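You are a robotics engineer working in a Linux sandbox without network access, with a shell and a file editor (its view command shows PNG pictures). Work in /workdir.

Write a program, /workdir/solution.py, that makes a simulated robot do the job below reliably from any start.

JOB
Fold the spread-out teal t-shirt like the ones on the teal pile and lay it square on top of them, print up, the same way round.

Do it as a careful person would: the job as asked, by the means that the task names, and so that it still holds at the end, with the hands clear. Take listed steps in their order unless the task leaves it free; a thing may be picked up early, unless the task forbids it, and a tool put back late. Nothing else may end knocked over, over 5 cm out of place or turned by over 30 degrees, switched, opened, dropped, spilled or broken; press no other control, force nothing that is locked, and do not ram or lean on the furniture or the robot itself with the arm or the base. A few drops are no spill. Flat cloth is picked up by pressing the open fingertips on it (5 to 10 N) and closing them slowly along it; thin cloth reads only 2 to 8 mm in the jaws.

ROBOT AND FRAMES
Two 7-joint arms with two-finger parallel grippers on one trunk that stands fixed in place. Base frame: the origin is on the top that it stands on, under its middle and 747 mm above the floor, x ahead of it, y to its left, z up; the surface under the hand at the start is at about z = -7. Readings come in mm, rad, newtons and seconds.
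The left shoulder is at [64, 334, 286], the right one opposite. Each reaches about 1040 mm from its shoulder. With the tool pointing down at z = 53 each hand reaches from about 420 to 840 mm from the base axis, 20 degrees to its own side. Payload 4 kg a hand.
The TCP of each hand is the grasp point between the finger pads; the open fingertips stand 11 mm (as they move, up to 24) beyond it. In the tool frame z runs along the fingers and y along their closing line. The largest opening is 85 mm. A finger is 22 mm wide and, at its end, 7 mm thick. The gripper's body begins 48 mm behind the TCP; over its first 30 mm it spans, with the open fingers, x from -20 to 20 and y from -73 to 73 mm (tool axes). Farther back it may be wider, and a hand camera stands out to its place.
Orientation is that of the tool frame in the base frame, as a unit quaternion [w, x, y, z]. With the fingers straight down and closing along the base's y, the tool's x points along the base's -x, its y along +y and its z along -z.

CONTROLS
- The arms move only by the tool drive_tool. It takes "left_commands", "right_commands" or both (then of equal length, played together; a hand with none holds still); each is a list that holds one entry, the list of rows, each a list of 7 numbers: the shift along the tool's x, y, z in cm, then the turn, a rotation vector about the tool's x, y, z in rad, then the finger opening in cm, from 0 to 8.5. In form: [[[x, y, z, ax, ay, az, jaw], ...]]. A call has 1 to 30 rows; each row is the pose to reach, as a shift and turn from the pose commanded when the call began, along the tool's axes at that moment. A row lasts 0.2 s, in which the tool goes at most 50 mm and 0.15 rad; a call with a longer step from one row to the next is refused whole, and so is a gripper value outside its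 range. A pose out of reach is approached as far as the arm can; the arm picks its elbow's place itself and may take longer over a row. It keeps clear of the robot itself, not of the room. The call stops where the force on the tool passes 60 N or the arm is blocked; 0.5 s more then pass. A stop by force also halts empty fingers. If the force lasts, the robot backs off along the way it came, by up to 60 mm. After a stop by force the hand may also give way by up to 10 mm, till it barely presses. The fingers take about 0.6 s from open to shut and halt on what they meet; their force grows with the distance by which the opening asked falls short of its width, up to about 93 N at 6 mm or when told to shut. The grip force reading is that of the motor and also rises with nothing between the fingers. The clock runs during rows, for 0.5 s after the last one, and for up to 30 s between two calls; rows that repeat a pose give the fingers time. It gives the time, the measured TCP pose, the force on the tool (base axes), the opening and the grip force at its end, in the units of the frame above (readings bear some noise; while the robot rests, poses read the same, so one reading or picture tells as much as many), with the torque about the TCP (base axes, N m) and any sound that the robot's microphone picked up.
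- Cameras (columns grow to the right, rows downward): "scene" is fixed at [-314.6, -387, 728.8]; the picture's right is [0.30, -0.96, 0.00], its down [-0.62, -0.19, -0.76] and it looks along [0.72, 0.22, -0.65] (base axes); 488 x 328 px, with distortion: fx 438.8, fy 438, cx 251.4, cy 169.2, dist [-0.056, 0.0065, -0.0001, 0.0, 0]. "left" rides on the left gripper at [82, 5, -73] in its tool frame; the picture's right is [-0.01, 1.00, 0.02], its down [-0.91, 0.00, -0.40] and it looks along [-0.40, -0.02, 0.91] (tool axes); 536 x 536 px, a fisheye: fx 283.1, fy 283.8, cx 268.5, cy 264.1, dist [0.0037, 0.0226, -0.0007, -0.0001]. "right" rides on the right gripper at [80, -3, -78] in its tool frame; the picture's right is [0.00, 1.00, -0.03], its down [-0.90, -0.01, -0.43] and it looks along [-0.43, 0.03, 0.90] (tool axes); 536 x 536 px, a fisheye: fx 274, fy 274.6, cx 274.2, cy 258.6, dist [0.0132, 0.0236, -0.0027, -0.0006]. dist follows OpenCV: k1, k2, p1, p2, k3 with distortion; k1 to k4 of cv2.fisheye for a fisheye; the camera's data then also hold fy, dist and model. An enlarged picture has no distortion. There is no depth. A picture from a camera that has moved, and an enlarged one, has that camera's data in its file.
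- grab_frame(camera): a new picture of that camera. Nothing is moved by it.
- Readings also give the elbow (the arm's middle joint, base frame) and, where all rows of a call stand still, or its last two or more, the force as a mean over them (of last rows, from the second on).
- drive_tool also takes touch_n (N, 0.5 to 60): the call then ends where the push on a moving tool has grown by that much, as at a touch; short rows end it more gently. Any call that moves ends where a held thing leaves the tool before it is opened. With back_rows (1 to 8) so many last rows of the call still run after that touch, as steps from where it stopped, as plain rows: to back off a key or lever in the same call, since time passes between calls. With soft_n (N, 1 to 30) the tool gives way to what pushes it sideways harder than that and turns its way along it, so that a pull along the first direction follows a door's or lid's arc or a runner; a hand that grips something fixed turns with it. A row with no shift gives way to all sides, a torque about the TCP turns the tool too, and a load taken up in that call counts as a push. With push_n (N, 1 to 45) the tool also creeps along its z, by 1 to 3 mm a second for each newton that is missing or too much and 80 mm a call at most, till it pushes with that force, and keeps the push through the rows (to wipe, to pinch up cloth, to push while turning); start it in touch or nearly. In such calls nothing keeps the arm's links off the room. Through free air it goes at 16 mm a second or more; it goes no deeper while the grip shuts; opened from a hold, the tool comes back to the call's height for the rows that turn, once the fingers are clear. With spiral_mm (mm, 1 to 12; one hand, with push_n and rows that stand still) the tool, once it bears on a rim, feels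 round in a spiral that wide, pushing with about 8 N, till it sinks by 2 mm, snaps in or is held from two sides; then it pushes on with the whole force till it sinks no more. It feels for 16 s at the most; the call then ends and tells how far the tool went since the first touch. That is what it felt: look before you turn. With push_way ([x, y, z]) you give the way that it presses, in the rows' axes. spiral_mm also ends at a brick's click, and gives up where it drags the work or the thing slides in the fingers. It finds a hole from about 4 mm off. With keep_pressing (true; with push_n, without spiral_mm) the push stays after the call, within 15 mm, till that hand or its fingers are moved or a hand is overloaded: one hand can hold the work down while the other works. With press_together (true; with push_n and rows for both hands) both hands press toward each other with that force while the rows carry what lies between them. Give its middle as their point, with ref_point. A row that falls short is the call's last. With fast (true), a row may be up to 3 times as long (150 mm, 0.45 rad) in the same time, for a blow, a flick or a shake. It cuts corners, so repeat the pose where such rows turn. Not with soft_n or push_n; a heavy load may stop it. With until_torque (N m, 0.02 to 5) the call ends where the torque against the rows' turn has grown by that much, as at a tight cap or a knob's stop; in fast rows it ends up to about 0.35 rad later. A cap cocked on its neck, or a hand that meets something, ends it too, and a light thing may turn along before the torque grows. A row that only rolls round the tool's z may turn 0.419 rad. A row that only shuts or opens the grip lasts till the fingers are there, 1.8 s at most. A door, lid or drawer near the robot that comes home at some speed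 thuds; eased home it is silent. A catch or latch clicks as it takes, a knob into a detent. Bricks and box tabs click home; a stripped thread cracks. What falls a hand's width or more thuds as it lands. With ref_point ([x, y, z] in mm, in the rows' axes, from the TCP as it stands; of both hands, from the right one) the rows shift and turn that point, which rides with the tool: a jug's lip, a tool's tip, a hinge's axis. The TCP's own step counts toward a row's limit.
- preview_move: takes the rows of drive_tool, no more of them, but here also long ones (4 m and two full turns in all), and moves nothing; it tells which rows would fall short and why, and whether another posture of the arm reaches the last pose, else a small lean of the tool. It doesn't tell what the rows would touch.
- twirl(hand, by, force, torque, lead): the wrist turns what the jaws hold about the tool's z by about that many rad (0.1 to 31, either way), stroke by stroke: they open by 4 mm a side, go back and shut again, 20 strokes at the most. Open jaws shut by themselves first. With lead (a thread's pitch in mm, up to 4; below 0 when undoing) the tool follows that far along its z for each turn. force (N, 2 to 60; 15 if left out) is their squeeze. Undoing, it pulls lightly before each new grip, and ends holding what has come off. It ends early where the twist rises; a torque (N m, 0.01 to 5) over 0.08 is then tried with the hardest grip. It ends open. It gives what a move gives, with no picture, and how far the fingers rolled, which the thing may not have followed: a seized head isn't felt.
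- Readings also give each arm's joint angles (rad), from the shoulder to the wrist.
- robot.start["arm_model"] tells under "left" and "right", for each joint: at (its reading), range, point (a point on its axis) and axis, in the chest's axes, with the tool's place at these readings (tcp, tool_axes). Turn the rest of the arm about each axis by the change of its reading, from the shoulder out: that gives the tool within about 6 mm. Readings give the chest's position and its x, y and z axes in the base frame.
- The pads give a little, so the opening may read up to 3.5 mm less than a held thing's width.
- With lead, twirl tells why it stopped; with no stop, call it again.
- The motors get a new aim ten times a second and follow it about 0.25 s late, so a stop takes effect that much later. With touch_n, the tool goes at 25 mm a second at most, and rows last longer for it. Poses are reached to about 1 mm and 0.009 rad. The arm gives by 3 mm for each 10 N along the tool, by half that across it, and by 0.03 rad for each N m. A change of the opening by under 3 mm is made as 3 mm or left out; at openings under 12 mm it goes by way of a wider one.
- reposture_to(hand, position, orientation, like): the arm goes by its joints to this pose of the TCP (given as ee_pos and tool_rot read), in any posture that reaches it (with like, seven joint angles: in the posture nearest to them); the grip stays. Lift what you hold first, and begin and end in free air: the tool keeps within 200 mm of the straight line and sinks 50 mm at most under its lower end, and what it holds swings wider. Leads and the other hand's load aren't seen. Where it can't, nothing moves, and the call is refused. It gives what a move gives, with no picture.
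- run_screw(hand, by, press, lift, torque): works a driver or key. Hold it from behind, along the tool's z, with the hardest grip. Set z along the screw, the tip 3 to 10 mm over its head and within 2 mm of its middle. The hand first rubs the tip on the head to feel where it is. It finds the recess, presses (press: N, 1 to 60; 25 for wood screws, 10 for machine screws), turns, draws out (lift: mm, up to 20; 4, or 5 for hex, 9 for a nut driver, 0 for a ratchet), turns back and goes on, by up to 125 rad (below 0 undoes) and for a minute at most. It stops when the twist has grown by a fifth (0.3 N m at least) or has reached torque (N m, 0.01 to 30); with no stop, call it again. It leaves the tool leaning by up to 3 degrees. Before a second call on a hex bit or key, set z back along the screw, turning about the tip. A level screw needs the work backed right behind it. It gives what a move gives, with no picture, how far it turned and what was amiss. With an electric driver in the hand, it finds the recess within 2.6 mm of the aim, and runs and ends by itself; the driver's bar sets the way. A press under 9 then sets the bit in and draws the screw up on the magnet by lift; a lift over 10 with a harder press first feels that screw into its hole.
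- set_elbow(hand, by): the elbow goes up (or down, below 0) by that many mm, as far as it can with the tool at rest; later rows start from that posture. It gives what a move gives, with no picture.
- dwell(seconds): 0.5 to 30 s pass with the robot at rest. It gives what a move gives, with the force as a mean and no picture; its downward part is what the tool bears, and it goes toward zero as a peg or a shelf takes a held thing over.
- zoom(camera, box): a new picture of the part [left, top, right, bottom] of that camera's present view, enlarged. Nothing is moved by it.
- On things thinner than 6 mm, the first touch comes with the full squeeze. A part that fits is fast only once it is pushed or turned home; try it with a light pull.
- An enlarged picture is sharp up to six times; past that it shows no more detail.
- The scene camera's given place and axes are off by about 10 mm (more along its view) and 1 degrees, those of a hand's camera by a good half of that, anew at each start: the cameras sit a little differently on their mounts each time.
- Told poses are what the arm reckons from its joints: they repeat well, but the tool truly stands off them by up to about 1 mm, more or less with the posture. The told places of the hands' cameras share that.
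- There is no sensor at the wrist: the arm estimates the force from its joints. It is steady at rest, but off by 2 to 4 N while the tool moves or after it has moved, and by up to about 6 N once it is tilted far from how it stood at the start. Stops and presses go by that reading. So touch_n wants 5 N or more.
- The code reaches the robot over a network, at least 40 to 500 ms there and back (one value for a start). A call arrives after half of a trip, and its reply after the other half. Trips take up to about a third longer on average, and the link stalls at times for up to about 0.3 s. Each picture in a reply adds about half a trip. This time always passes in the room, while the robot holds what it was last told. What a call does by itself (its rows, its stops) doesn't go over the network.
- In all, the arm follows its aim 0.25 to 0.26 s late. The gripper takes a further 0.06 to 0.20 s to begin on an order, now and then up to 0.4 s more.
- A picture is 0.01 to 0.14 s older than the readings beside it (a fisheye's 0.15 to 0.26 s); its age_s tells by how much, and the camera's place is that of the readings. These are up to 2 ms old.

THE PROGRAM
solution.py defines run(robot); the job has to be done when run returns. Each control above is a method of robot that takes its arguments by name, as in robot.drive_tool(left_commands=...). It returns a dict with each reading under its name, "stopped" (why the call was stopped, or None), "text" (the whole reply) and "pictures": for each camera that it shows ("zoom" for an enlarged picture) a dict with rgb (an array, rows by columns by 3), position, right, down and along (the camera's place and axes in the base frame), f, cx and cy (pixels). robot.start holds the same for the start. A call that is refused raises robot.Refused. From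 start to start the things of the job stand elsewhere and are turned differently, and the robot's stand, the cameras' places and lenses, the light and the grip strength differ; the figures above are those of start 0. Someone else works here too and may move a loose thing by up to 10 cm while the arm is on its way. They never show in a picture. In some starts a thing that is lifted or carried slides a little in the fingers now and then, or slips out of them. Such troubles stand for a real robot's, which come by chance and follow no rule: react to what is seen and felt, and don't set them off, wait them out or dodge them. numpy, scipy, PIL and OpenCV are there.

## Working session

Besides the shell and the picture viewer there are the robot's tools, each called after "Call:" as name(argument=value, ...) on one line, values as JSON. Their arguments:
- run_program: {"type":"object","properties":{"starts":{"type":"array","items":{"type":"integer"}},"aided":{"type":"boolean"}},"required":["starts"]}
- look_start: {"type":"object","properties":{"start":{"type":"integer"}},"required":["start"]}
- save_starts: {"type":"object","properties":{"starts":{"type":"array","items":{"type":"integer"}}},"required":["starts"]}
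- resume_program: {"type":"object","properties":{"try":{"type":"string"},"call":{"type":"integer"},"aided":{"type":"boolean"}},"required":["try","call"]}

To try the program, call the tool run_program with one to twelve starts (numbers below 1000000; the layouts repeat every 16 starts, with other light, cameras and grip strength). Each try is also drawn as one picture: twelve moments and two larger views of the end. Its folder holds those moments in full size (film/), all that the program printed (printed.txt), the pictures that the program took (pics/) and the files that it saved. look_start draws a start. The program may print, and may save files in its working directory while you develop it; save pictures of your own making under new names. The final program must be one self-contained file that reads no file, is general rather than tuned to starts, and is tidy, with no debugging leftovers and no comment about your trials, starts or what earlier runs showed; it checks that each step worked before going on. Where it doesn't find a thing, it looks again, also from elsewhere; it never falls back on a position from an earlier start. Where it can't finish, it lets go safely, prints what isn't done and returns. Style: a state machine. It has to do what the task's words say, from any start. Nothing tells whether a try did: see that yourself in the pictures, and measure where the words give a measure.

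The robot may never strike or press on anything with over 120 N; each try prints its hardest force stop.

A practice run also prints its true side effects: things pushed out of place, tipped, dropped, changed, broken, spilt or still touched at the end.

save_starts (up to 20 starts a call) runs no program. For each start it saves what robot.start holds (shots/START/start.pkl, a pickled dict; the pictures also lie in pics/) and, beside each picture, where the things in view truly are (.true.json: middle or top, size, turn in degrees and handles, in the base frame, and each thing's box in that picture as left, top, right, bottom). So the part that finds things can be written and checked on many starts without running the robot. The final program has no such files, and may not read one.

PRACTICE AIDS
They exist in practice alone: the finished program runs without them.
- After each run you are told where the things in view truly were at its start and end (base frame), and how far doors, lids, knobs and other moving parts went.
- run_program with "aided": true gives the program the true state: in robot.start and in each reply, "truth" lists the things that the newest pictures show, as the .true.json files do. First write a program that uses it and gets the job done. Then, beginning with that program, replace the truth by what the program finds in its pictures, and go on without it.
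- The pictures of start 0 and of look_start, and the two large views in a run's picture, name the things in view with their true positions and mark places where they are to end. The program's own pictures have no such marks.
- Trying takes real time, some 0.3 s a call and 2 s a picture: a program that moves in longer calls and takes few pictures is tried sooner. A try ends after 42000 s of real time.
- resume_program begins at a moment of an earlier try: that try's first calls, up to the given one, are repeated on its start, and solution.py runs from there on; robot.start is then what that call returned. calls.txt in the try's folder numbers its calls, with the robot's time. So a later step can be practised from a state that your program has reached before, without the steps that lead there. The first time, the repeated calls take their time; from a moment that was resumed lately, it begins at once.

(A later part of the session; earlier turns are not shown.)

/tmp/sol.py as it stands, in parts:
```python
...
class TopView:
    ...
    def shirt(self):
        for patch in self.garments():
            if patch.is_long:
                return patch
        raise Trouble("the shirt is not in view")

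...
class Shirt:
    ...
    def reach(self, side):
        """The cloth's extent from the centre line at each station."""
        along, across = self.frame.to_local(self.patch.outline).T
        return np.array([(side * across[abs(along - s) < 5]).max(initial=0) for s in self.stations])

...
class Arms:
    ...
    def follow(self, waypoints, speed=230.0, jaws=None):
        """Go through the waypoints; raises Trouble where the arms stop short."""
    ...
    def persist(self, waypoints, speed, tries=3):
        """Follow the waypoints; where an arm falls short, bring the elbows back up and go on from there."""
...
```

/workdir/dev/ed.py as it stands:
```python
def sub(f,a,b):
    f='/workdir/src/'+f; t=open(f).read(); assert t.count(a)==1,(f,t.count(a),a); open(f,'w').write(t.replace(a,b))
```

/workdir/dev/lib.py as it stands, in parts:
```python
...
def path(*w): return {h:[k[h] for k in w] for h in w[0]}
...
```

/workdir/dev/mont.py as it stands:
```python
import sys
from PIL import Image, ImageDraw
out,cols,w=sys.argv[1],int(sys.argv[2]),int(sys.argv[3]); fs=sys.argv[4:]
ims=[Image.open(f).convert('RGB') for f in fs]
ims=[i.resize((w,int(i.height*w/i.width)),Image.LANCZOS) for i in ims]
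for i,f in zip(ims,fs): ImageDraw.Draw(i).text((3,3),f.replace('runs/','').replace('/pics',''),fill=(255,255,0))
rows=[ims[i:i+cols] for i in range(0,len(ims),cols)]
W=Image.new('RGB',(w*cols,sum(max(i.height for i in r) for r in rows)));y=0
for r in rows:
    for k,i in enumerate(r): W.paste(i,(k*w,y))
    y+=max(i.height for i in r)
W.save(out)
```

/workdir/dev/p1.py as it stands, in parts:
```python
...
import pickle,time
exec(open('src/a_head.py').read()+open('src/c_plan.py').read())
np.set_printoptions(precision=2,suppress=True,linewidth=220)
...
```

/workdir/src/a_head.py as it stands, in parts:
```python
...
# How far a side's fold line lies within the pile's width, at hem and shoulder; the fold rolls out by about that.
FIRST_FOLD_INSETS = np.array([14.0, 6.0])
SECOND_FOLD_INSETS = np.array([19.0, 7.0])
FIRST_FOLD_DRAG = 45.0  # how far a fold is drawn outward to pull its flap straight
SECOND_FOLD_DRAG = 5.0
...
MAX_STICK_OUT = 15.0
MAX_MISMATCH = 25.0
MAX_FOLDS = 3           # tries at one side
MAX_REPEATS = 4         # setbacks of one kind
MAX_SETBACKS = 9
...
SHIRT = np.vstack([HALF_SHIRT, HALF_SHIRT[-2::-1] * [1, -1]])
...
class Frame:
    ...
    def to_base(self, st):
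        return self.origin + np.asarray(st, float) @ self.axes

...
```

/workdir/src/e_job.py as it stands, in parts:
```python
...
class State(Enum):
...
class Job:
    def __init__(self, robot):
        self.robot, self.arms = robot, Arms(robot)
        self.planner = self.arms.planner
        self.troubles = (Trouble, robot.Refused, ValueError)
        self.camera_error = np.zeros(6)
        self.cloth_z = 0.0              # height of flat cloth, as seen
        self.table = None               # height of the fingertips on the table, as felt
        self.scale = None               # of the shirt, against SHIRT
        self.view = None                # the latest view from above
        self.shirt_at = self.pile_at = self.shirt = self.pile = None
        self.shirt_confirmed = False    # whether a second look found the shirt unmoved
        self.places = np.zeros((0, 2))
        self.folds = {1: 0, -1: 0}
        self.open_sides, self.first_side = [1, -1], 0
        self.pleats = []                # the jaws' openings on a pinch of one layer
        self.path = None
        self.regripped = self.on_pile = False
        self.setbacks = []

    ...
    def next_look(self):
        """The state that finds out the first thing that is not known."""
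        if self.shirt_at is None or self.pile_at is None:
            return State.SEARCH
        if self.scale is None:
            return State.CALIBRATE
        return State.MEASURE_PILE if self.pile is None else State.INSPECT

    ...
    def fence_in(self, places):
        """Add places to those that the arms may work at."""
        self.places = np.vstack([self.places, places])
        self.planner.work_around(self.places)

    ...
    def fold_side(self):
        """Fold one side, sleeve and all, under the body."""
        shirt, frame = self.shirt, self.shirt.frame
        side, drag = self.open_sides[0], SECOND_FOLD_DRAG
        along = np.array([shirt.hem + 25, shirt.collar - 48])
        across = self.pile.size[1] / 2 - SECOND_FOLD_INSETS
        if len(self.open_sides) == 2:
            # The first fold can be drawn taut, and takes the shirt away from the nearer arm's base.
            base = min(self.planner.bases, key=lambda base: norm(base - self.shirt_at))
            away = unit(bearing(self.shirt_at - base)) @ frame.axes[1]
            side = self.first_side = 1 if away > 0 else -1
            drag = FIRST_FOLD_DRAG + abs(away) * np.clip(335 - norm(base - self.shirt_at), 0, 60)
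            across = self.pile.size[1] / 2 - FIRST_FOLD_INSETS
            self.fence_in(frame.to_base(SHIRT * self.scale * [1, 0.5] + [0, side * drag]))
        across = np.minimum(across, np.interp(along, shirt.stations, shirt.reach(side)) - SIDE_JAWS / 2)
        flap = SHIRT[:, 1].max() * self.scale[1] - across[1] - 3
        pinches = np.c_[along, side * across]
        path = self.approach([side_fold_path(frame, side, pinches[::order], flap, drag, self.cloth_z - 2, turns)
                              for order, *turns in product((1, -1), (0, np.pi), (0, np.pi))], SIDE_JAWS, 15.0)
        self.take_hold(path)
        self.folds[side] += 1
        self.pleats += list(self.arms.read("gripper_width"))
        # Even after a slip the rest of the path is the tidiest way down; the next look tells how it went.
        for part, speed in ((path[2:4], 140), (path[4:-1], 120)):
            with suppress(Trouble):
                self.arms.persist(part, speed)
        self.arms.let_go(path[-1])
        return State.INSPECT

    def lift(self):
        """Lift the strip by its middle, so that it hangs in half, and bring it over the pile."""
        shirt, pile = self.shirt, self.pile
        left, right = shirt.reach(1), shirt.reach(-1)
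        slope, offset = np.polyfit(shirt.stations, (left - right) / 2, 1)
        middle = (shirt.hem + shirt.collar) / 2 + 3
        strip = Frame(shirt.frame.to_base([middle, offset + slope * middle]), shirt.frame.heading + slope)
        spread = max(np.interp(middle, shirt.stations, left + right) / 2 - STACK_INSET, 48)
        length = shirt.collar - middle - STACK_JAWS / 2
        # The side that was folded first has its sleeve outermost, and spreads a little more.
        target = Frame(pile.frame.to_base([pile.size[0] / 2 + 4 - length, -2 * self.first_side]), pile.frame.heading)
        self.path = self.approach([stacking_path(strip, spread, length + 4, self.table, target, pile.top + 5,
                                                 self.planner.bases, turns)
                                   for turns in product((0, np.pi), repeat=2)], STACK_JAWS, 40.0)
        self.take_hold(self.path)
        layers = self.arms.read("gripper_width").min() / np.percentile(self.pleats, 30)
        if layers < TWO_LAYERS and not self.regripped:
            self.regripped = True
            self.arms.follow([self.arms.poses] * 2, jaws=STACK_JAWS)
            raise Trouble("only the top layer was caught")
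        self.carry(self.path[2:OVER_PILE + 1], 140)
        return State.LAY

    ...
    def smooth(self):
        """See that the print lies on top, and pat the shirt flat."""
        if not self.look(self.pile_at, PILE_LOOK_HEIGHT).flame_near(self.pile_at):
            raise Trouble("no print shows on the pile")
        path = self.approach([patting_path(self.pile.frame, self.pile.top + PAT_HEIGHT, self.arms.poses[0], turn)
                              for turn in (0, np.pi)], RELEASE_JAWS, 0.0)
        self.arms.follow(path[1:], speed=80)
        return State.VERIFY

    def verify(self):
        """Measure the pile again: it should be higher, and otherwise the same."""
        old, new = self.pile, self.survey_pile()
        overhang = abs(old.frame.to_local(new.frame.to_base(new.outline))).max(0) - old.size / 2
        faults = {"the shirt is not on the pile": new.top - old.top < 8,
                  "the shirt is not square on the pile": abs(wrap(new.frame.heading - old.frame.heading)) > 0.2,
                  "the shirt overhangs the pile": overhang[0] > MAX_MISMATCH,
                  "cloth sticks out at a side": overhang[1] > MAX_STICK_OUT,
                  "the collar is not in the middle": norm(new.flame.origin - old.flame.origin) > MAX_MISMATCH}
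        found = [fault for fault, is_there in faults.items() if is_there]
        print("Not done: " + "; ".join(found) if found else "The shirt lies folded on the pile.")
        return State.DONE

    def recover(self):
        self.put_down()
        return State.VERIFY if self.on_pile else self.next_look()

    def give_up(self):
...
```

```bash
cd /workdir && python3 - <<'EOF'
import sys; sys.path.insert(0,'dev')
from ed import sub
sub('e_job.py','''        side, drag = self.open_sides[0], SECOND_FOLD_DRAG
        along = np.array([shirt.hem + 25, shirt.collar - 48])
        across = self.pile.size[1] / 2 - SECOND_FOLD_INSETS
''','''        along = np.array([shirt.hem + 25, shirt.collar - 48])
        across = self.pile.size[1] / 2 - FIRST_FOLD_INSETS
''')
sub('e_job.py','''            across = self.pile.size[1] / 2 - FIRST_FOLD_INSETS
            self.fence_in(frame.to_base(SHIRT * self.scale * [1, 0.5] + [0, side * drag]))
''','''            self.fence_in(frame.to_base(SHIRT * self.scale * [1, 0.5] + [0, side * drag]))
        else:
            # The second one makes up for most of what the first came out too wide or too narrow.
            side, drag = self.open_sides[0], SECOND_FOLD_DRAG
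            surplus = np.interp(along, shirt.stations, shirt.reach(-side)) - across
            across = self.pile.size[1] / 2 - SECOND_FOLD_INSETS - 0.7 * np.clip(surplus, -8, 8)
''')
sub('e_job.py','(shirt.hem + shirt.collar) / 2 + 3','(shirt.hem + shirt.collar) / 2 + 7')
sub('e_job.py','-2 * self.first_side','-3 * self.first_side')
sub('a_head.py','np.array([14.0, 6.0])','np.array([14.0, 8.0])')
sub('a_head.py','np.array([19.0, 7.0])','np.array([19.0, 8.0])')
EOF
cat src/[a-e]_*.py > solution.py; python3 -c "import solution"; cp solution.py /tmp/sol.py
```

```text
(no output)
```

Call:
run_program(starts=[488412,813821,261310,680671,54528,944817,164626,118867,390004,492005,910790,107082])

```text
start 488412: the program ran to its end; ended at 185 s after 84 calls; force stops 0; side effects: none; picture: runs/034_start488412/film.png
truly, at the start (base frame, mm): teal t-shirt middle [276.0, -145.0, -4.0], its own corners (two of the hem, then the upper outer ends) [[64.0, -224.0, -4.0], [289.0, -371.0, -2.0], [499.0, -187.0, -3.0], [149.0, 42.0, -3.0]], the middle of its top edge [364.0, -11.0, -4.0], 100% lying open; folded teal t-shirt middle [414.0, -492.0, 24.0], turned -55.0 degrees; folded teal t-shirt middle [417.0, -501.0, 4.0], turned -57.0 degrees
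truly, at the end (base frame, mm): teal t-shirt middle [415.0, -491.0, 48.0], its own corners (two of the hem, then the upper outer ends) [[451.0, -427.0, 36.0], [487.0, -459.0, 40.0], [419.0, -434.0, 54.0], [445.0, -500.0, 48.0]], the middle of its top edge [478.0, -443.0, 36.0], 25% lying open; folded teal t-shirt middle [414.0, -492.0, 24.0], turned -55.0 degrees; folded teal t-shirt middle [417.0, -501.0, 4.0], turned -57.0 degrees; spray bottle middle [728.0, -321.0, 129.0], turned 85.0 degrees
The shirt lies folded on the pile.

start 813821: the program ran to its end; ended at 225 s after 83 calls; force stops 0; side effects: none; picture: runs/034_start813821/film.png
truly, at the start (base frame, mm): teal t-shirt middle [296.0, -75.0, -5.0], its own corners (two of the hem, then the upper outer ends) [[91.0, 21.0, -5.0], [144.0, -243.0, -3.0], [423.0, -263.0, -4.0], [341.0, 147.0, -4.0]], the middle of its top edge [454.0, -44.0, -5.0], 100% lying open; spray bottle middle [606.0, -508.0, 128.0], turned 168.0 degrees; folded teal t-shirt middle [242.0, -472.0, 23.0], turned -84.0 degrees; folded teal t-shirt middle [239.0, -481.0, 3.0], turned -87.0 degrees
truly, at the end (base frame, mm): teal t-shirt middle [235.0, -478.0, 47.0], its own corners (two of the hem, then the upper outer ends) [[305.0, -440.0, 41.0], [302.0, -492.0, 46.0], [283.0, -464.0, 44.0], [261.0, -494.0, 42.0]], the middle of its top edge [325.0, -466.0, 35.0], 28% lying open; folded teal t-shirt middle [242.0, -472.0, 23.0], turned -84.0 degrees; folded teal t-shirt middle [239.0, -481.0, 3.0], turned -87.0 degrees; spray bottle middle [606.0, -508.0, 128.0], turned 168.0 degrees
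The shirt lies folded on the pile.

start 261310: the program ran to its end; ended at 198 s after 83 calls; force stops 0; side effects: none; picture: runs/034_start261310/film.png
truly, at the start (base frame, mm): teal t-shirt middle [225.0, -115.0, -6.0], its own corners (two of the hem, then the upper outer ends) [[5.0, -169.0, -7.0], [212.0, -341.0, -4.0], [441.0, -181.0, -6.0], [120.0, 86.0, -6.0]], the middle of its top edge [327.0, 9.0, -7.0], 100% lying open; folded teal t-shirt middle [390.0, -467.0, 21.0], turned -56.0 degrees; folded teal t-shirt middle [393.0, -476.0, 1.0], turned -59.0 degrees
truly, at the end (base frame, mm): teal t-shirt middle [391.0, -473.0, 44.0], its own corners (two of the hem, then the upper outer ends) [[442.0, -418.0, 46.0], [485.0, -467.0, 39.0], [404.0, -424.0, 46.0], [447.0, -482.0, 42.0]], the middle of its top edge [461.0, -419.0, 40.0], 27% lying open; folded teal t-shirt middle [390.0, -467.0, 21.0], turned -56.0 degrees; folded teal t-shirt middle [393.0, -476.0, 1.0], turned -59.0 degrees; large beaker middle [264.0, 406.0, 40.0], turned -77.0 degrees
The shirt lies folded on the pile.

start 680671: the program ran to its end; ended at 203 s after 82 calls; force stops 0; side effects: none; picture: runs/034_start680671/film.png
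truly, at the start (base frame, mm): teal t-shirt middle [246.0, -94.0, -1.0], its own corners (two of the hem, then the upper outer ends) [[90.0, 70.0, -2.0], [44.0, -195.0, 1.0], [297.0, -315.0, -1.0], [368.0, 97.0, -1.0]], the middle of its top edge [405.0, -122.0, -2.0], 100% lying open; folded teal t-shirt middle [248.0, -488.0, 26.0], turned -78.0 degrees; folded teal t-shirt middle [247.0, -498.0, 6.0], turned -81.0 degrees
truly, at the end (base frame, mm): teal t-shirt middle [240.0, -495.0, 49.0], its own corners (two of the hem, then the upper outer ends) [[308.0, -466.0, 49.0], [317.0, -517.0, 44.0], [274.0, -447.0, 61.0], [290.0, -503.0, 42.0]], the middle of its top edge [325.0, -470.0, 39.0], 29% lying open; folded teal t-shirt middle [248.0, -488.0, 26.0], turned -78.0 degrees; folded teal t-shirt middle [247.0, -498.0, 6.0], turned -81.0 degrees; large beaker middle [452.0, 374.0, 45.0], turned -103.0 degrees
The shirt lies folded on the pile.

start 54528: the program ran to its end; ended at 161 s after 74 calls; force stops 0; side effects: none; picture: runs/034_start54528/film.png
truly, at the start (base frame, mm): teal t-shirt middle [250.0, -95.0, -4.0], its own corners (two of the hem, then the upper outer ends) [[103.0, 78.0, -5.0], [42.0, -184.0, -2.0], [288.0, -318.0, -4.0], [383.0, 89.0, -4.0]], the middle of its top edge [407.0, -131.0, -5.0], 100% lying open; folded teal t-shirt middle [221.0, -523.0, 23.0], turned -83.0 degrees; folded teal t-shirt middle [219.0, -533.0, 3.0], turned -85.0 degrees
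truly, at the end (base frame, mm): teal t-shirt middle [212.0, -529.0, 50.0], its own corners (two of the hem, then the upper outer ends) [[279.0, -507.0, 40.0], [273.0, -542.0, 50.0], [247.0, -528.0, 52.0], [215.0, -523.0, 60.0]], the middle of its top edge [296.0, -517.0, 35.0], 25% lying open; folded teal t-shirt middle [221.0, -523.0, 23.0], turned -83.0 degrees; folded teal t-shirt middle [219.0, -533.0, 3.0], turned -85.0 degrees
LAY: a pose was out of reach
The shirt lies folded on the pile.

start 944817: the program ran to its end; ended at 181 s after 85 calls; force stops 0; side effects: none; picture: runs/034_start944817/film.png
truly, at the start (base frame, mm): teal t-shirt middle [274.0, -96.0, -5.0], its own corners (two of the hem, then the upper outer ends) [[58.0, -164.0, -6.0], [276.0, -322.0, -3.0], [495.0, -148.0, -5.0], [157.0, 98.0, -5.0]], the middle of its top edge [369.0, 34.0, -6.0], 100% lying open; folded teal t-shirt middle [384.0, -491.0, 22.0], turned -58.0 degrees; folded teal t-shirt middle [386.0, -501.0, 2.0], turned -61.0 degrees; pigment bottle middle [497.0, -756.0, 44.0], turned -65.0 degrees
truly, at the end (base frame, mm): teal t-shirt middle [379.0, -498.0, 46.0], its own corners (two of the hem, then the upper outer ends) [[424.0, -434.0, 43.0], [445.0, -482.0, 51.0], [398.0, -468.0, 38.0], [431.0, -498.0, 52.0]], the middle of its top edge [452.0, -446.0, 38.0], 30% lying open; folded teal t-shirt middle [384.0, -491.0, 22.0], turned -58.0 degrees; folded teal t-shirt middle [386.0, -501.0, 2.0], turned -61.0 degrees; pigment bottle middle [497.0, -756.0, 44.0], turned -65.0 degrees
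The shirt lies folded on the pile.

start 164626: the program ran to its end; ended at 191 s after 82 calls; force stops 0; side effects: none; picture: runs/034_start164626/film.png
truly, at the start (base frame, mm): teal t-shirt middle [253.0, -138.0, 2.0], its own corners (two of the hem, then the upper outer ends) [[100.0, 29.0, 2.0], [48.0, -235.0, 4.0], [298.0, -361.0, 2.0], [379.0, 50.0, 2.0]], the middle of its top edge [411.0, -170.0, 1.0], 100% lying open; folded teal t-shirt middle [204.0, -536.0, 30.0], turned -84.0 degrees; folded teal t-shirt middle [202.0, -545.0, 9.0], turned -86.0 degrees
truly, at the end (base frame, mm): teal t-shirt middle [189.0, -539.0, 52.0], its own corners (two of the hem, then the upper outer ends) [[265.0, -493.0, 49.0], [264.0, -573.0, 51.0], [221.0, -500.0, 58.0], [223.0, -547.0, 45.0]], the middle of its top edge [279.0, -526.0, 45.0], 30% lying open; folded teal t-shirt middle [204.0, -536.0, 30.0], turned -84.0 degrees; folded teal t-shirt middle [202.0, -545.0, 9.0], turned -86.0 degrees; large beaker middle [286.0, 265.0, 48.0], turned -61.0 degrees
The shirt lies folded on the pile.

start 118867: the program ran to its end; ended at 205 s after 85 calls; force stops 0; side effects: none; picture: runs/034_start118867/film.png
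truly, at the start (base frame, mm): teal t-shirt middle [274.0, -64.0, -4.0], its own corners (two of the hem, then the upper outer ends) [[68.0, 30.0, -5.0], [125.0, -233.0, -2.0], [404.0, -249.0, -4.0], [316.0, 159.0, -4.0]], the middle of its top edge [431.0, -30.0, -5.0], 100% lying open; kitchen roll middle [569.0, -601.0, 108.0], turned -107.0 degrees; folded teal t-shirt middle [264.0, -435.0, 23.0], turned -79.0 degrees; folded teal t-shirt middle [263.0, -445.0, 3.0], turned -81.0 degrees
truly, at the end (base frame, mm): teal t-shirt middle [264.0, -436.0, 47.0], its own corners (two of the hem, then the upper outer ends) [[331.0, -407.0, 37.0], [337.0, -439.0, 42.0], [288.0, -379.0, 54.0], [325.0, -459.0, 52.0]], the middle of its top edge [345.0, -411.0, 35.0], 25% lying open; folded teal t-shirt middle [264.0, -435.0, 23.0], turned -79.0 degrees; folded teal t-shirt middle [263.0, -445.0, 3.0], turned -81.0 degrees; kitchen roll middle [569.0, -601.0, 108.0], turned -107.0 degrees
The shirt lies folded on the pile.

start 390004: the program ran to its end; ended at 236 s after 89 calls; force stops 0; side effects: none; picture: runs/034_start390004/film.png
truly, at the start (base frame, mm): teal t-shirt middle [238.0, -142.0, 1.0], its own corners (two of the hem, then the upper outer ends) [[123.0, 52.0, 0.0], [18.0, -196.0, 3.0], [238.0, -369.0, 1.0], [400.0, 17.0, 1.0]], the middle of its top edge [387.0, -205.0, 0.0], 100% lying open; large beaker middle [371.0, -687.0, 47.0], turned 26.0 degrees; folded teal t-shirt middle [110.0, -519.0, 28.0], turned -98.0 degrees; folded teal t-shirt middle [105.0, -527.0, 8.0], turned -101.0 degrees
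truly, at the end (base frame, mm): teal t-shirt middle [99.0, -520.0, 51.0], its own corners (two of the hem, then the upper outer ends) [[180.0, -513.0, 50.0], [174.0, -557.0, 53.0], [130.0, -478.0, 60.0], [139.0, -549.0, 50.0]], the middle of its top edge [185.0, -522.0, 51.0], 28% lying open; folded teal t-shirt middle [110.0, -519.0, 28.0], turned -98.0 degrees; folded teal t-shirt middle [105.0, -527.0, 8.0], turned -101.0 degrees; large beaker middle [371.0, -687.0, 47.0], turned 26.0 degrees
The shirt lies folded on the pile.

start 492005: the program ran to its end; ended at 175 s after 80 calls; force stops 0; side effects: none; picture: runs/034_start492005/film.png
truly, at the start (base frame, mm): teal t-shirt middle [245.0, -82.0, 2.0], its own corners (two of the hem, then the upper outer ends) [[30.0, -153.0, 1.0], [251.0, -308.0, 4.0], [466.0, -130.0, 3.0], [124.0, 110.0, 3.0]], the middle of its top edge [337.0, 50.0, 1.0], 100% lying open; folded teal t-shirt middle [417.0, -434.0, 30.0], turned -49.0 degrees; folded teal t-shirt middle [420.0, -443.0, 9.0], turned -51.0 degrees; kitchen roll middle [758.0, -464.0, 114.0], turned 115.0 degrees
truly, at the end (base frame, mm): teal t-shirt middle [411.0, -436.0, 52.0], its own corners (two of the hem, then the upper outer ends) [[448.0, -379.0, 58.0], [481.0, -406.0, 56.0], [418.0, -376.0, 54.0], [455.0, -445.0, 59.0]], the middle of its top edge [475.0, -379.0, 44.0], 26% lying open; folded teal t-shirt middle [417.0, -434.0, 30.0], turned -49.0 degrees; folded teal t-shirt middle [420.0, -443.0, 9.0], turned -51.0 degrees; spray bottle middle [696.0, -287.0, 134.0], turned 105.0 degrees; kitchen roll middle [758.0, -464.0, 114.0], turned 115.0 degrees
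The shirt lies folded on the pile.

start 910790: the program ran to its end; ended at 201 s after 84 calls; force stops 0; side effects: none; picture: runs/034_start910790/film.png
truly, at the start (base frame, mm): teal t-shirt middle [274.0, -159.0, 0.0], its own corners (two of the hem, then the upper outer ends) [[60.0, -85.0, 0.0], [141.0, -342.0, 2.0], [421.0, -331.0, 1.0], [295.0, 67.0, 1.0]], the middle of its top edge [428.0, -110.0, 0.0], 100% lying open; spray bottle middle [591.0, -521.0, 133.0], turned -153.0 degrees; large beaker middle [518.0, -667.0, 47.0], turned 110.0 degrees; folded teal t-shirt middle [225.0, -512.0, 28.0], turned -83.0 degrees; folded teal t-shirt middle [223.0, -522.0, 8.0], turned -86.0 degrees
truly, at the end (base frame, mm): teal t-shirt middle [218.0, -516.0, 50.0], its own corners (two of the hem, then the upper outer ends) [[285.0, -491.0, 45.0], [276.0, -553.0, 53.0], [258.0, -474.0, 54.0], [269.0, -532.0, 45.0]], the middle of its top edge [310.0, -501.0, 40.0], 30% lying open; folded teal t-shirt middle [225.0, -512.0, 28.0], turned -83.0 degrees; folded teal t-shirt middle [223.0, -522.0, 8.0], turned -86.0 degrees; large beaker middle [518.0, -667.0, 47.0], turned 110.0 degrees; spray bottle middle [591.0, -521.0, 133.0], turned -153.0 degrees
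The shirt lies folded on the pile.

start 107082: the program ran to its end; ended at 234 s after 90 calls; force stops 0; side effects: none; picture: runs/034_start107082/film.png
truly, at the start (base frame, mm): teal t-shirt middle [294.0, 199.0, -3.0], its own corners (two of the hem, then the upper outer ends) [[156.0, 378.0, -3.0], [83.0, 119.0, -1.0], [322.0, -26.0, -2.0], [435.0, 376.0, -2.0]], the middle of its top edge [449.0, 155.0, -3.0], 100% lying open; folded teal t-shirt middle [100.0, -168.0, 25.0], turned -102.0 degrees
truly, at the end (base frame, mm): teal t-shirt middle [94.0, -165.0, 47.0], its own corners (two of the hem, then the upper outer ends) [[166.0, -164.0, 42.0], [176.0, -203.0, 48.0], [149.0, -160.0, 49.0], [130.0, -203.0, 52.0]], the middle of its top edge [173.0, -173.0, 45.0], 27% lying open; folded teal t-shirt middle [100.0, -168.0, 25.0], turned -102.0 degrees; folded teal t-shirt middle [95.0, -176.0, 5.0], turned -105.0 degrees
The shirt lies folded on the pile.
```

```bash
cd /workdir && python3 dev/judge.py runs/034_*; tail -28 runs/034_start54528/calls.txt | tr '\n' ';'
```

```text
107082 L 10 first -1 73 72 76 > 64 69 74 | 69 71 72 end [-95, 96, -86, 91] flame shift [-2. -6.] turn 5 dz 26
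118867 L 3 first +1 61 62 67 > 60 60 63 | 64 68 72 end [-84, 94, -77, 82] flame shift [14. -6.] turn 0 dz 28
164626 L 2 first +1 67 68 71 > 69 71 74 | 67 74 77 end [-102, 89, -86, 88] flame shift [ 3. -7.] turn 0 dz 25
261310 L 14 first +1 62 68 70 > 66 65 62 | 59 69 74 end [-89, 99, -86, 78] flame shift [10. -4.] turn 1 dz 30
390004 L 4 first +1 67 67 70 > 69 71 75 | 68 75 78 end [-94, 93, -80, 86] flame shift [-0. -4.] turn 2 dz 28
488412 L 12 first -1 63 68 75 > 69 70 72 | 63 65 68 end [-83, 97, -79, 80] flame shift [11. -2.] turn -2 dz 34
492005 L 5 first -1 68 69 75 > 68 71 72 | 61 67 70 end [-93, 90, -79, 86] flame shift [ 9. -5.] turn -4 dz 25
54528 L 0 first +1 73 72 71 > 73 71 69 | 55 65 75 end [-91, 93, -83, 73] flame shift [ 11. -11.] turn 1 dz 45
680671 L 15 first +1 65 67 69 > 60 65 70 | 71 75 78 end [-95, 94, -86, 82] flame shift [ 9. -7.] turn 0 dz 31
813821 L 13 first +1 74 70 73 > 67 71 76 | 67 65 67 end [-95, 101, -81, 78] flame shift [ 14. -15.] turn 1 dz 30
910790 L 6 first +1 62 66 71 > 62 69 75 | 66 74 74 end [-96, 98, -87, 85] flame shift [14. -8.] turn 1 dz 26
944817 L 1 first -1 63 69 76 > 65 75 78 | 64 72 71 end [-96, 95, -92, 89] flame shift [ 6. -5.] turn -1 dz 28
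47 93.7 s grab_frame;48 95.9 s drive_tool;49 98.4 s drive_tool;50 100.9 s drive_tool;51 103.0 s drive_tool;52 107.4 s drive_tool;53 108.4 s dwell;54 108.5 s grab_frame;55 116.2 s drive_tool;56 116.2 s preview_move;57 120.5 s drive_tool;58 120.5 s preview_move;59 121.7 s drive_tool;60 123.6 s drive_tool;61 125.5 s drive_tool;62 125.6 s grab_frame;63 131.5 s drive_tool;64 137.4 s drive_tool;65 137.4 s grab_frame;66 141.7 s drive_tool;67 148.1 s drive_tool;68 152.7 s drive_tool;69 153.8 s dwell;70 153.8 s grab_frame;71 158.1 s drive_tool;72 159.9 s set_elbow;73 161.0 s dwell;74 161.0 s grab_frame;
```

View /workdir/pics/m.png

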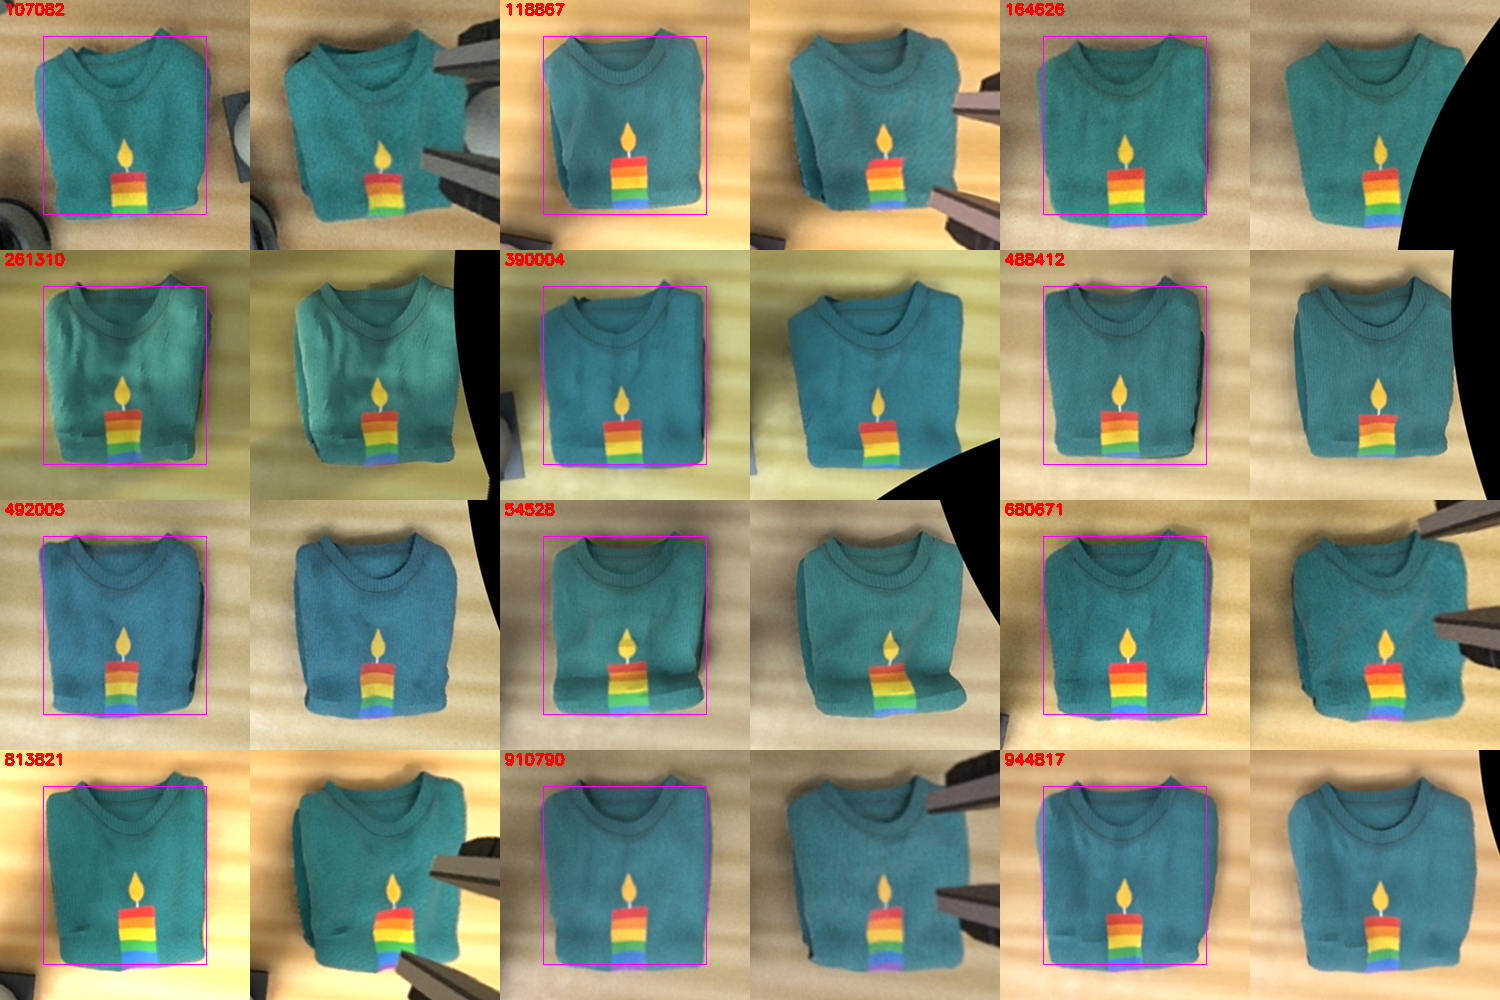

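```bash
cd /workdir && python3 - <<'EOF'
import sys; sys.path.insert(0,'dev')
from ed import sub
sub('e_job.py','self.regripped = self.on_pile = False','self.regripped = self.on_pile = self.patted = False')
sub('e_job.py','''        self.arms.follow(path[1:], speed=80)
        return State.VERIFY''','''        self.patted = True
        self.arms.persist(path[1:], 80)
        return State.VERIFY''')
sub('e_job.py','''        return State.VERIFY if self.on_pile else self.next_look()
''','''        if self.on_pile:
            return State.VERIFY if self.patted else State.SMOOTH
        return self.next_look()
''')
sub('e_job.py','''new.top - old.top < 8,
''','''new.top - old.top < 8,
                  "the shirt does not lie flat": new.top - old.top > MAX_THICKNESS,
''')
sub('a_head.py','''MAX_MISMATCH = 25.0
''','''MAX_MISMATCH = 25.0
MAX_THICKNESS = 42.0
''')
EOF
sh dev/mk.sh dev/faults.py
```

```text
(no output)
```

Call:
run_program(starts=[1,13,2,12,5,6,8,9], aided=true)

```text
start 1: the program ran to its end; ended at 231 s after 90 calls; force stops 0; side effects: none; picture: runs/035_start1/film.png
truly, at the start (base frame, mm): teal t-shirt middle [274.0, -96.0, -5.0], its own corners (two of the hem, then the upper outer ends) [[58.0, -164.0, -6.0], [276.0, -322.0, -3.0], [495.0, -148.0, -5.0], [157.0, 98.0, -5.0]], the middle of its top edge [369.0, 34.0, -6.0], 100% lying open; folded teal t-shirt middle [384.0, -491.0, 22.0], turned -58.0 degrees; pigment bottle middle [497.0, -756.0, 44.0], turned -65.0 degrees; folded teal t-shirt middle [386.0, -501.0, 2.0], turned -61.0 degrees
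truly, at the end (base frame, mm): teal t-shirt middle [381.0, -496.0, 45.0], its own corners (two of the hem, then the upper outer ends) [[414.0, -448.0, 49.0], [456.0, -480.0, 40.0], [382.0, -442.0, 43.0], [426.0, -510.0, 45.0]], the middle of its top edge [462.0, -452.0, 34.0], 27% lying open; folded teal t-shirt middle [384.0, -491.0, 22.0], turned -58.0 degrees; folded teal t-shirt middle [386.0, -501.0, 2.0], turned -61.0 degrees; pigment bottle middle [497.0, -756.0, 44.0], turned -65.0 degrees
LIFT: the shirt has moved
The shirt lies folded on the pile.

start 13: the program ran to its end; ended at 239 s after 96 calls; force stops 0; side effects: none; picture: runs/035_start13/film.png
truly, at the start (base frame, mm): teal t-shirt middle [296.0, -75.0, -5.0], its own corners (two of the hem, then the upper outer ends) [[91.0, 21.0, -5.0], [144.0, -243.0, -3.0], [423.0, -263.0, -4.0], [341.0, 147.0, -4.0]], the middle of its top edge [454.0, -44.0, -5.0], 100% lying open; spray bottle middle [606.0, -508.0, 128.0], turned 168.0 degrees; folded teal t-shirt middle [241.0, -472.0, 23.0], turned -84.0 degrees; folded teal t-shirt middle [239.0, -481.0, 3.0], turned -87.0 degrees
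truly, at the end (base frame, mm): teal t-shirt middle [236.0, -477.0, 47.0], its own corners (two of the hem, then the upper outer ends) [[314.0, -442.0, 38.0], [323.0, -505.0, 40.0], [257.0, -445.0, 52.0], [260.0, -540.0, 46.0]], the middle of its top edge [318.0, -458.0, 38.0], 24% lying open; folded teal t-shirt middle [241.0, -472.0, 23.0], turned -84.0 degrees; folded teal t-shirt middle [239.0, -481.0, 3.0], turned -87.0 degrees; spray bottle middle [606.0, -508.0, 128.0], turned 168.0 degrees
FOLD_SIDE: the shirt has moved
The shirt lies folded on the pile.

start 2: the program ran to its end; ended at 194 s after 83 calls; force stops 0; side effects: none; picture: runs/035_start2/film.png
truly, at the start (base frame, mm): teal t-shirt middle [253.0, -138.0, 2.0], its own corners (two of the hem, then the upper outer ends) [[100.0, 29.0, 2.0], [48.0, -235.0, 4.0], [298.0, -360.0, 2.0], [379.0, 50.0, 2.0]], the middle of its top edge [411.0, -170.0, 1.0], 100% lying open; folded teal t-shirt middle [204.0, -535.0, 30.0], turned -84.0 degrees; folded teal t-shirt middle [202.0, -545.0, 9.0], turned -86.0 degrees; large beaker middle [286.0, 265.0, 48.0], turned -61.0 degrees
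truly, at the end (base frame, mm): teal t-shirt middle [197.0, -540.0, 52.0], its own corners (two of the hem, then the upper outer ends) [[276.0, -463.0, 56.0], [283.0, -551.0, 53.0], [232.0, -499.0, 57.0], [235.0, -558.0, 49.0]], the middle of its top edge [278.0, -523.0, 55.0], 28% lying open; folded teal t-shirt middle [204.0, -535.0, 30.0], turned -84.0 degrees; folded teal t-shirt middle [202.0, -545.0, 9.0], turned -86.0 degrees; large beaker middle [286.0, 265.0, 48.0], turned -61.0 degrees
The shirt lies folded on the pile.

start 12: the program ran to its end; ended at 193 s after 84 calls; force stops 0; side effects: none; picture: runs/035_start12/film.png
truly, at the start (base frame, mm): teal t-shirt middle [276.0, -145.0, -4.0], its own corners (two of the hem, then the upper outer ends) [[64.0, -224.0, -4.0], [289.0, -371.0, -2.0], [499.0, -187.0, -3.0], [149.0, 42.0, -3.0]], the middle of its top edge [364.0, -11.0, -4.0], 100% lying open; folded teal t-shirt middle [414.0, -492.0, 24.0], turned -55.0 degrees; folded teal t-shirt middle [417.0, -501.0, 4.0], turned -57.0 degrees; spray bottle middle [728.0, -321.0, 129.0], turned 85.0 degrees
truly, at the end (base frame, mm): teal t-shirt middle [407.0, -493.0, 47.0], its own corners (two of the hem, then the upper outer ends) [[456.0, -442.0, 42.0], [496.0, -482.0, 44.0], [431.0, -441.0, 49.0], [454.0, -502.0, 50.0]], the middle of its top edge [479.0, -442.0, 36.0], 28% lying open; folded teal t-shirt middle [414.0, -492.0, 24.0], turned -55.0 degrees; folded teal t-shirt middle [417.0, -501.0, 4.0], turned -57.0 degrees; spray bottle middle [728.0, -321.0, 129.0], turned 85.0 degrees
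The shirt lies folded on the pile.

start 5: the program ran to its end; ended at 278 s after 142 calls; force stops 0; side effects: none; picture: runs/035_start5/film.png
truly, at the start (base frame, mm): teal t-shirt middle [245.0, -82.0, 2.0], its own corners (two of the hem, then the upper outer ends) [[30.0, -153.0, 1.0], [251.0, -308.0, 4.0], [466.0, -130.0, 3.0], [124.0, 110.0, 3.0]], the middle of its top edge [337.0, 50.0, 1.0], 100% lying open; folded teal t-shirt middle [417.0, -434.0, 30.0], turned -49.0 degrees; folded teal t-shirt middle [420.0, -443.0, 9.0], turned -51.0 degrees; spray bottle middle [696.0, -287.0, 134.0], turned 105.0 degrees; kitchen roll middle [758.0, -464.0, 114.0], turned 115.0 degrees
truly, at the end (base frame, mm): teal t-shirt middle [216.0, -123.0, 7.0], its own corners (two of the hem, then the upper outer ends) [[57.0, -239.0, 1.0], [203.0, -285.0, 1.0], [357.0, -142.0, 1.0], [112.0, 43.0, 3.0]], the middle of its top edge [324.0, -16.0, 1.0], 70% lying open
INSPECT: the shirt is not in view
SEARCH: the shirt was not found
SEARCH: the shirt was not found
SEARCH: the shirt was not found
SEARCH: the shirt was not found
Not done: the shirt is not folded and laid on the pile (the shirt was not found).

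start 6: the program ran to its end; ended at 184 s after 80 calls; force stops 0; side effects: none; picture: runs/035_start6/film.png
truly, at the start (base frame, mm): teal t-shirt middle [274.0, -159.0, 0.0], its own corners (two of the hem, then the upper outer ends) [[60.0, -85.0, 0.0], [141.0, -342.0, 2.0], [421.0, -331.0, 1.0], [295.0, 67.0, 1.0]], the middle of its top edge [428.0, -110.0, 0.0], 100% lying open; spray bottle middle [591.0, -521.0, 133.0], turned -153.0 degrees; large beaker middle [518.0, -667.0, 47.0], turned 110.0 degrees; folded teal t-shirt middle [225.0, -512.0, 28.0], turned -83.0 degrees; folded teal t-shirt middle [223.0, -522.0, 8.0], turned -86.0 degrees
truly, at the end (base frame, mm): teal t-shirt middle [207.0, -98.0, 10.0], its own corners (two of the hem, then the upper outer ends) [[30.0, -131.0, 0.0], [69.0, -185.0, -1.0], [300.0, -50.0, 6.0], [298.0, -92.0, -1.0]], the middle of its top edge [345.0, -70.0, 1.0], 47% lying open
INSPECT: the shirt lies crumpled
INSPECT: the shirt lies crumpled
INSPECT: the shirt lies crumpled
INSPECT: the shirt lies crumpled
Not done: the shirt is not folded and laid on the pile (the shirt lies crumpled).

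start 8: the program ran to its end; ended at 302 s after 142 calls; force stops 0; side effects: none; picture: runs/035_start8/film.png
truly, at the start (base frame, mm): teal t-shirt middle [273.0, -147.0, 2.0], its own corners (two of the hem, then the upper outer ends) [[51.0, -101.0, 2.0], [164.0, -345.0, 4.0], [440.0, -300.0, 3.0], [265.0, 80.0, 3.0]], the middle of its top edge [419.0, -80.0, 1.0], 100% lying open; folded teal t-shirt middle [276.0, -506.0, 30.0], turned -75.0 degrees; spray bottle middle [531.0, -727.0, 135.0], turned -129.0 degrees; folded teal t-shirt middle [275.0, -515.0, 10.0], turned -78.0 degrees
truly, at the end (base frame, mm): teal t-shirt middle [242.0, -97.0, 17.0], its own corners (two of the hem, then the upper outer ends) [[112.0, -135.0, 1.0], [133.0, -157.0, 1.0], [289.0, -85.0, 15.0], [284.0, -68.0, 10.0]], the middle of its top edge [354.0, -45.0, 1.0], 38% lying open
LIFT: the cloth slipped out of the fingers
INSPECT: the shirt is not in view
SEARCH: the shirt was not found
SEARCH: the shirt was not found
SEARCH: the shirt was not found
SEARCH: the shirt was not found
Not done: the shirt is not laid on the pile (the shirt was not found).

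start 9: the program ran to its end; ended at 235 s after 86 calls; force stops 0; side effects: none; picture: runs/035_start9/film.png
truly, at the start (base frame, mm): teal t-shirt middle [230.0, -115.0, -6.0], its own corners (two of the hem, then the upper outer ends) [[8.0, -158.0, -6.0], [206.0, -340.0, -4.0], [443.0, -191.0, -5.0], [135.0, 91.0, -5.0]], the middle of its top edge [339.0, 4.0, -6.0], 100% lying open; folded teal t-shirt middle [335.0, -471.0, 22.0], turned -54.0 degrees; folded teal t-shirt middle [337.0, -480.0, 2.0], turned -57.0 degrees; kitchen roll middle [652.0, -316.0, 107.0], turned 41.0 degrees
truly, at the end (base frame, mm): teal t-shirt middle [336.0, -475.0, 45.0], its own corners (two of the hem, then the upper outer ends) [[391.0, -419.0, 43.0], [407.0, -442.0, 42.0], [353.0, -431.0, 52.0], [395.0, -455.0, 45.0]], the middle of its top edge [397.0, -418.0, 43.0], 27% lying open; folded teal t-shirt middle [335.0, -471.0, 22.0], turned -54.0 degrees; folded teal t-shirt middle [337.0, -480.0, 2.0], turned -57.0 degrees; kitchen roll middle [652.0, -316.0, 107.0], turned 41.0 degrees
The shirt lies folded on the pile.
```

```bash
cd /workdir && python3 dev/mont.py pics/m.png 4 300 runs/035_start{1,13,2,12,9}/end.png $(for s in 5 6 8; do ls runs/035_start$s/tv*_inspect.png | tail -1; done); for s in 1 13 2 12 9; do grep -m1 ^END runs/035_start$s/log.txt; done; tail -n2 runs/023_start{5,6,8,9}/printed.txt
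```

```text
END [-90. -81.] [96. 74.] flame [-13.   0.] -5 dz 30
END [-85. -75.] [91. 76.] flame [-21.   4.] 2 dz 29
END [-92. -89.] [96. 93.] flame [-27.  -2.] 2 dz 24
END [-89. -83.] [94. 81.] flame [-16.   5.] -3 dz 30
END [-87. -75.] [92. 86.] flame [-18.   1.] 4 dz 33
==> runs/023_start5/printed.txt <==
The shirt lies folded on the pile.

==> runs/023_start6/printed.txt <==
  ret = ret.dtype.type(ret / rcount)
FAILED TypeError("unsupported operand type(s) for -: 'NoneType' and 'NoneType'")

==> runs/023_start8/printed.txt <==
SEARCH: the shirt was not found
Not done: the shirt is not laid on the pile (the shirt was not found).

==> runs/023_start9/printed.txt <==
The shirt lies folded on the pile.Traceback (most recent call last):
  File "/workdir/dev/mont.py", line 4, in <module>
    ims=[Image.open(f).convert('RGB') for f in fs]
         ~~~~~~~~~~^^^
    fp = builtins.open(filename, "rb")
FileNotFoundError: [Errno 2] No such file or directory: 'runs/035_start1/end.png'
```

View /workdir/pics/m.png

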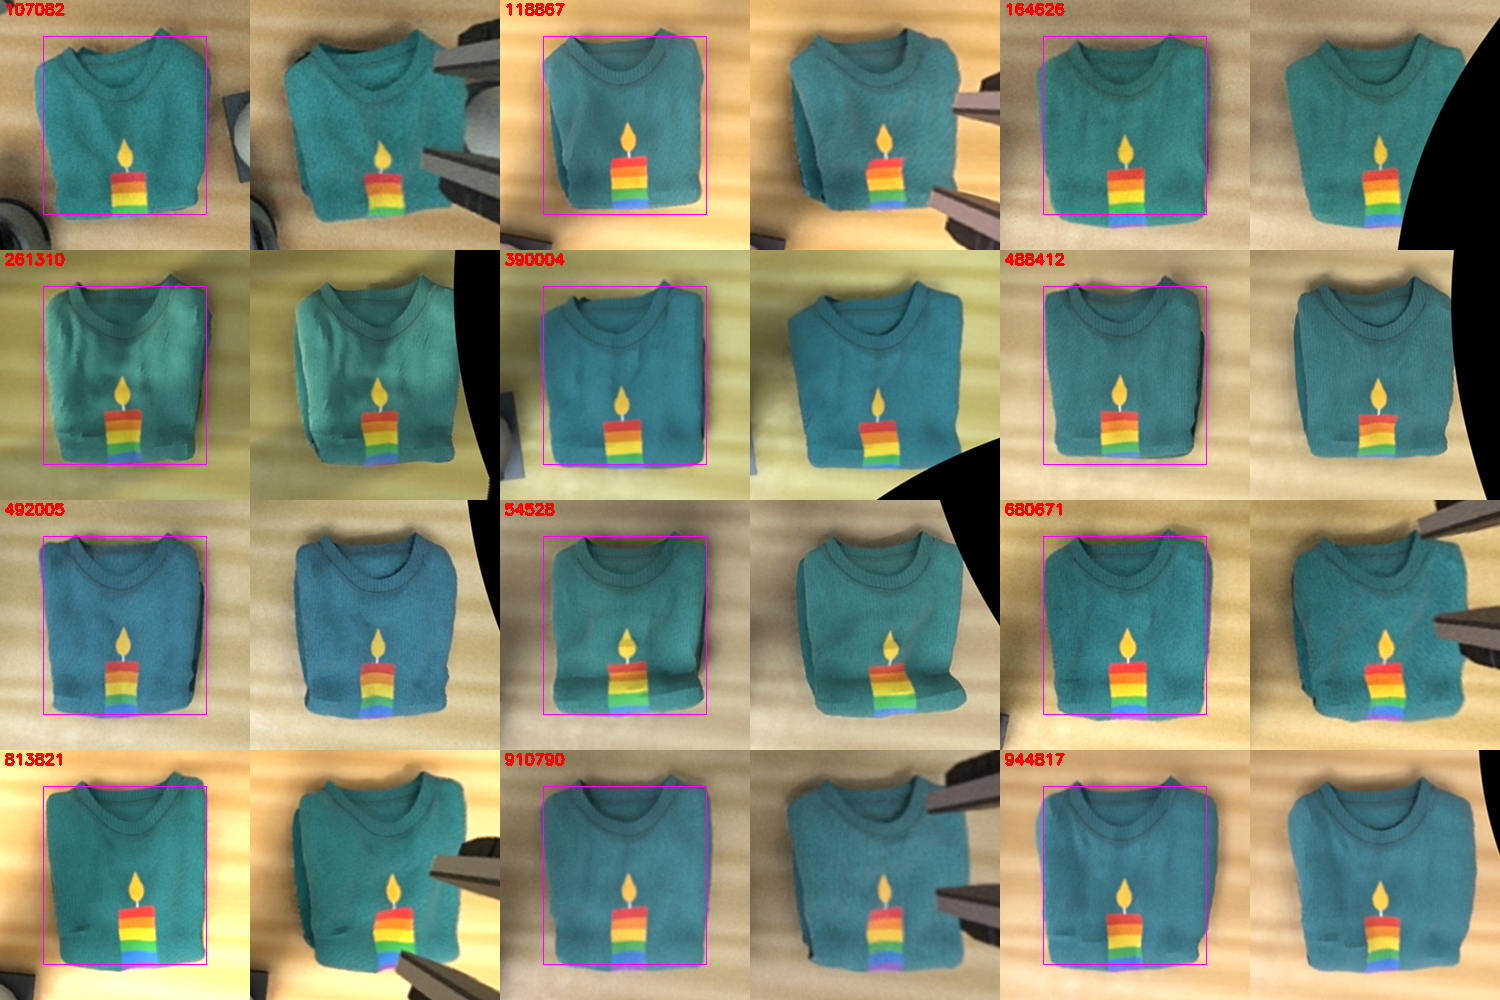

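```bash
cd /workdir && python3 dev/mont.py pics/m.png 4 300 $(for s in 1 13 2 12 9; do ls runs/035_start$s/tv*_verify.png | tail -1; done) $(for s in 5 6 8; do ls runs/035_start$s/tv*_inspect.png | tail -1; done)
```

```text
(no output)
```

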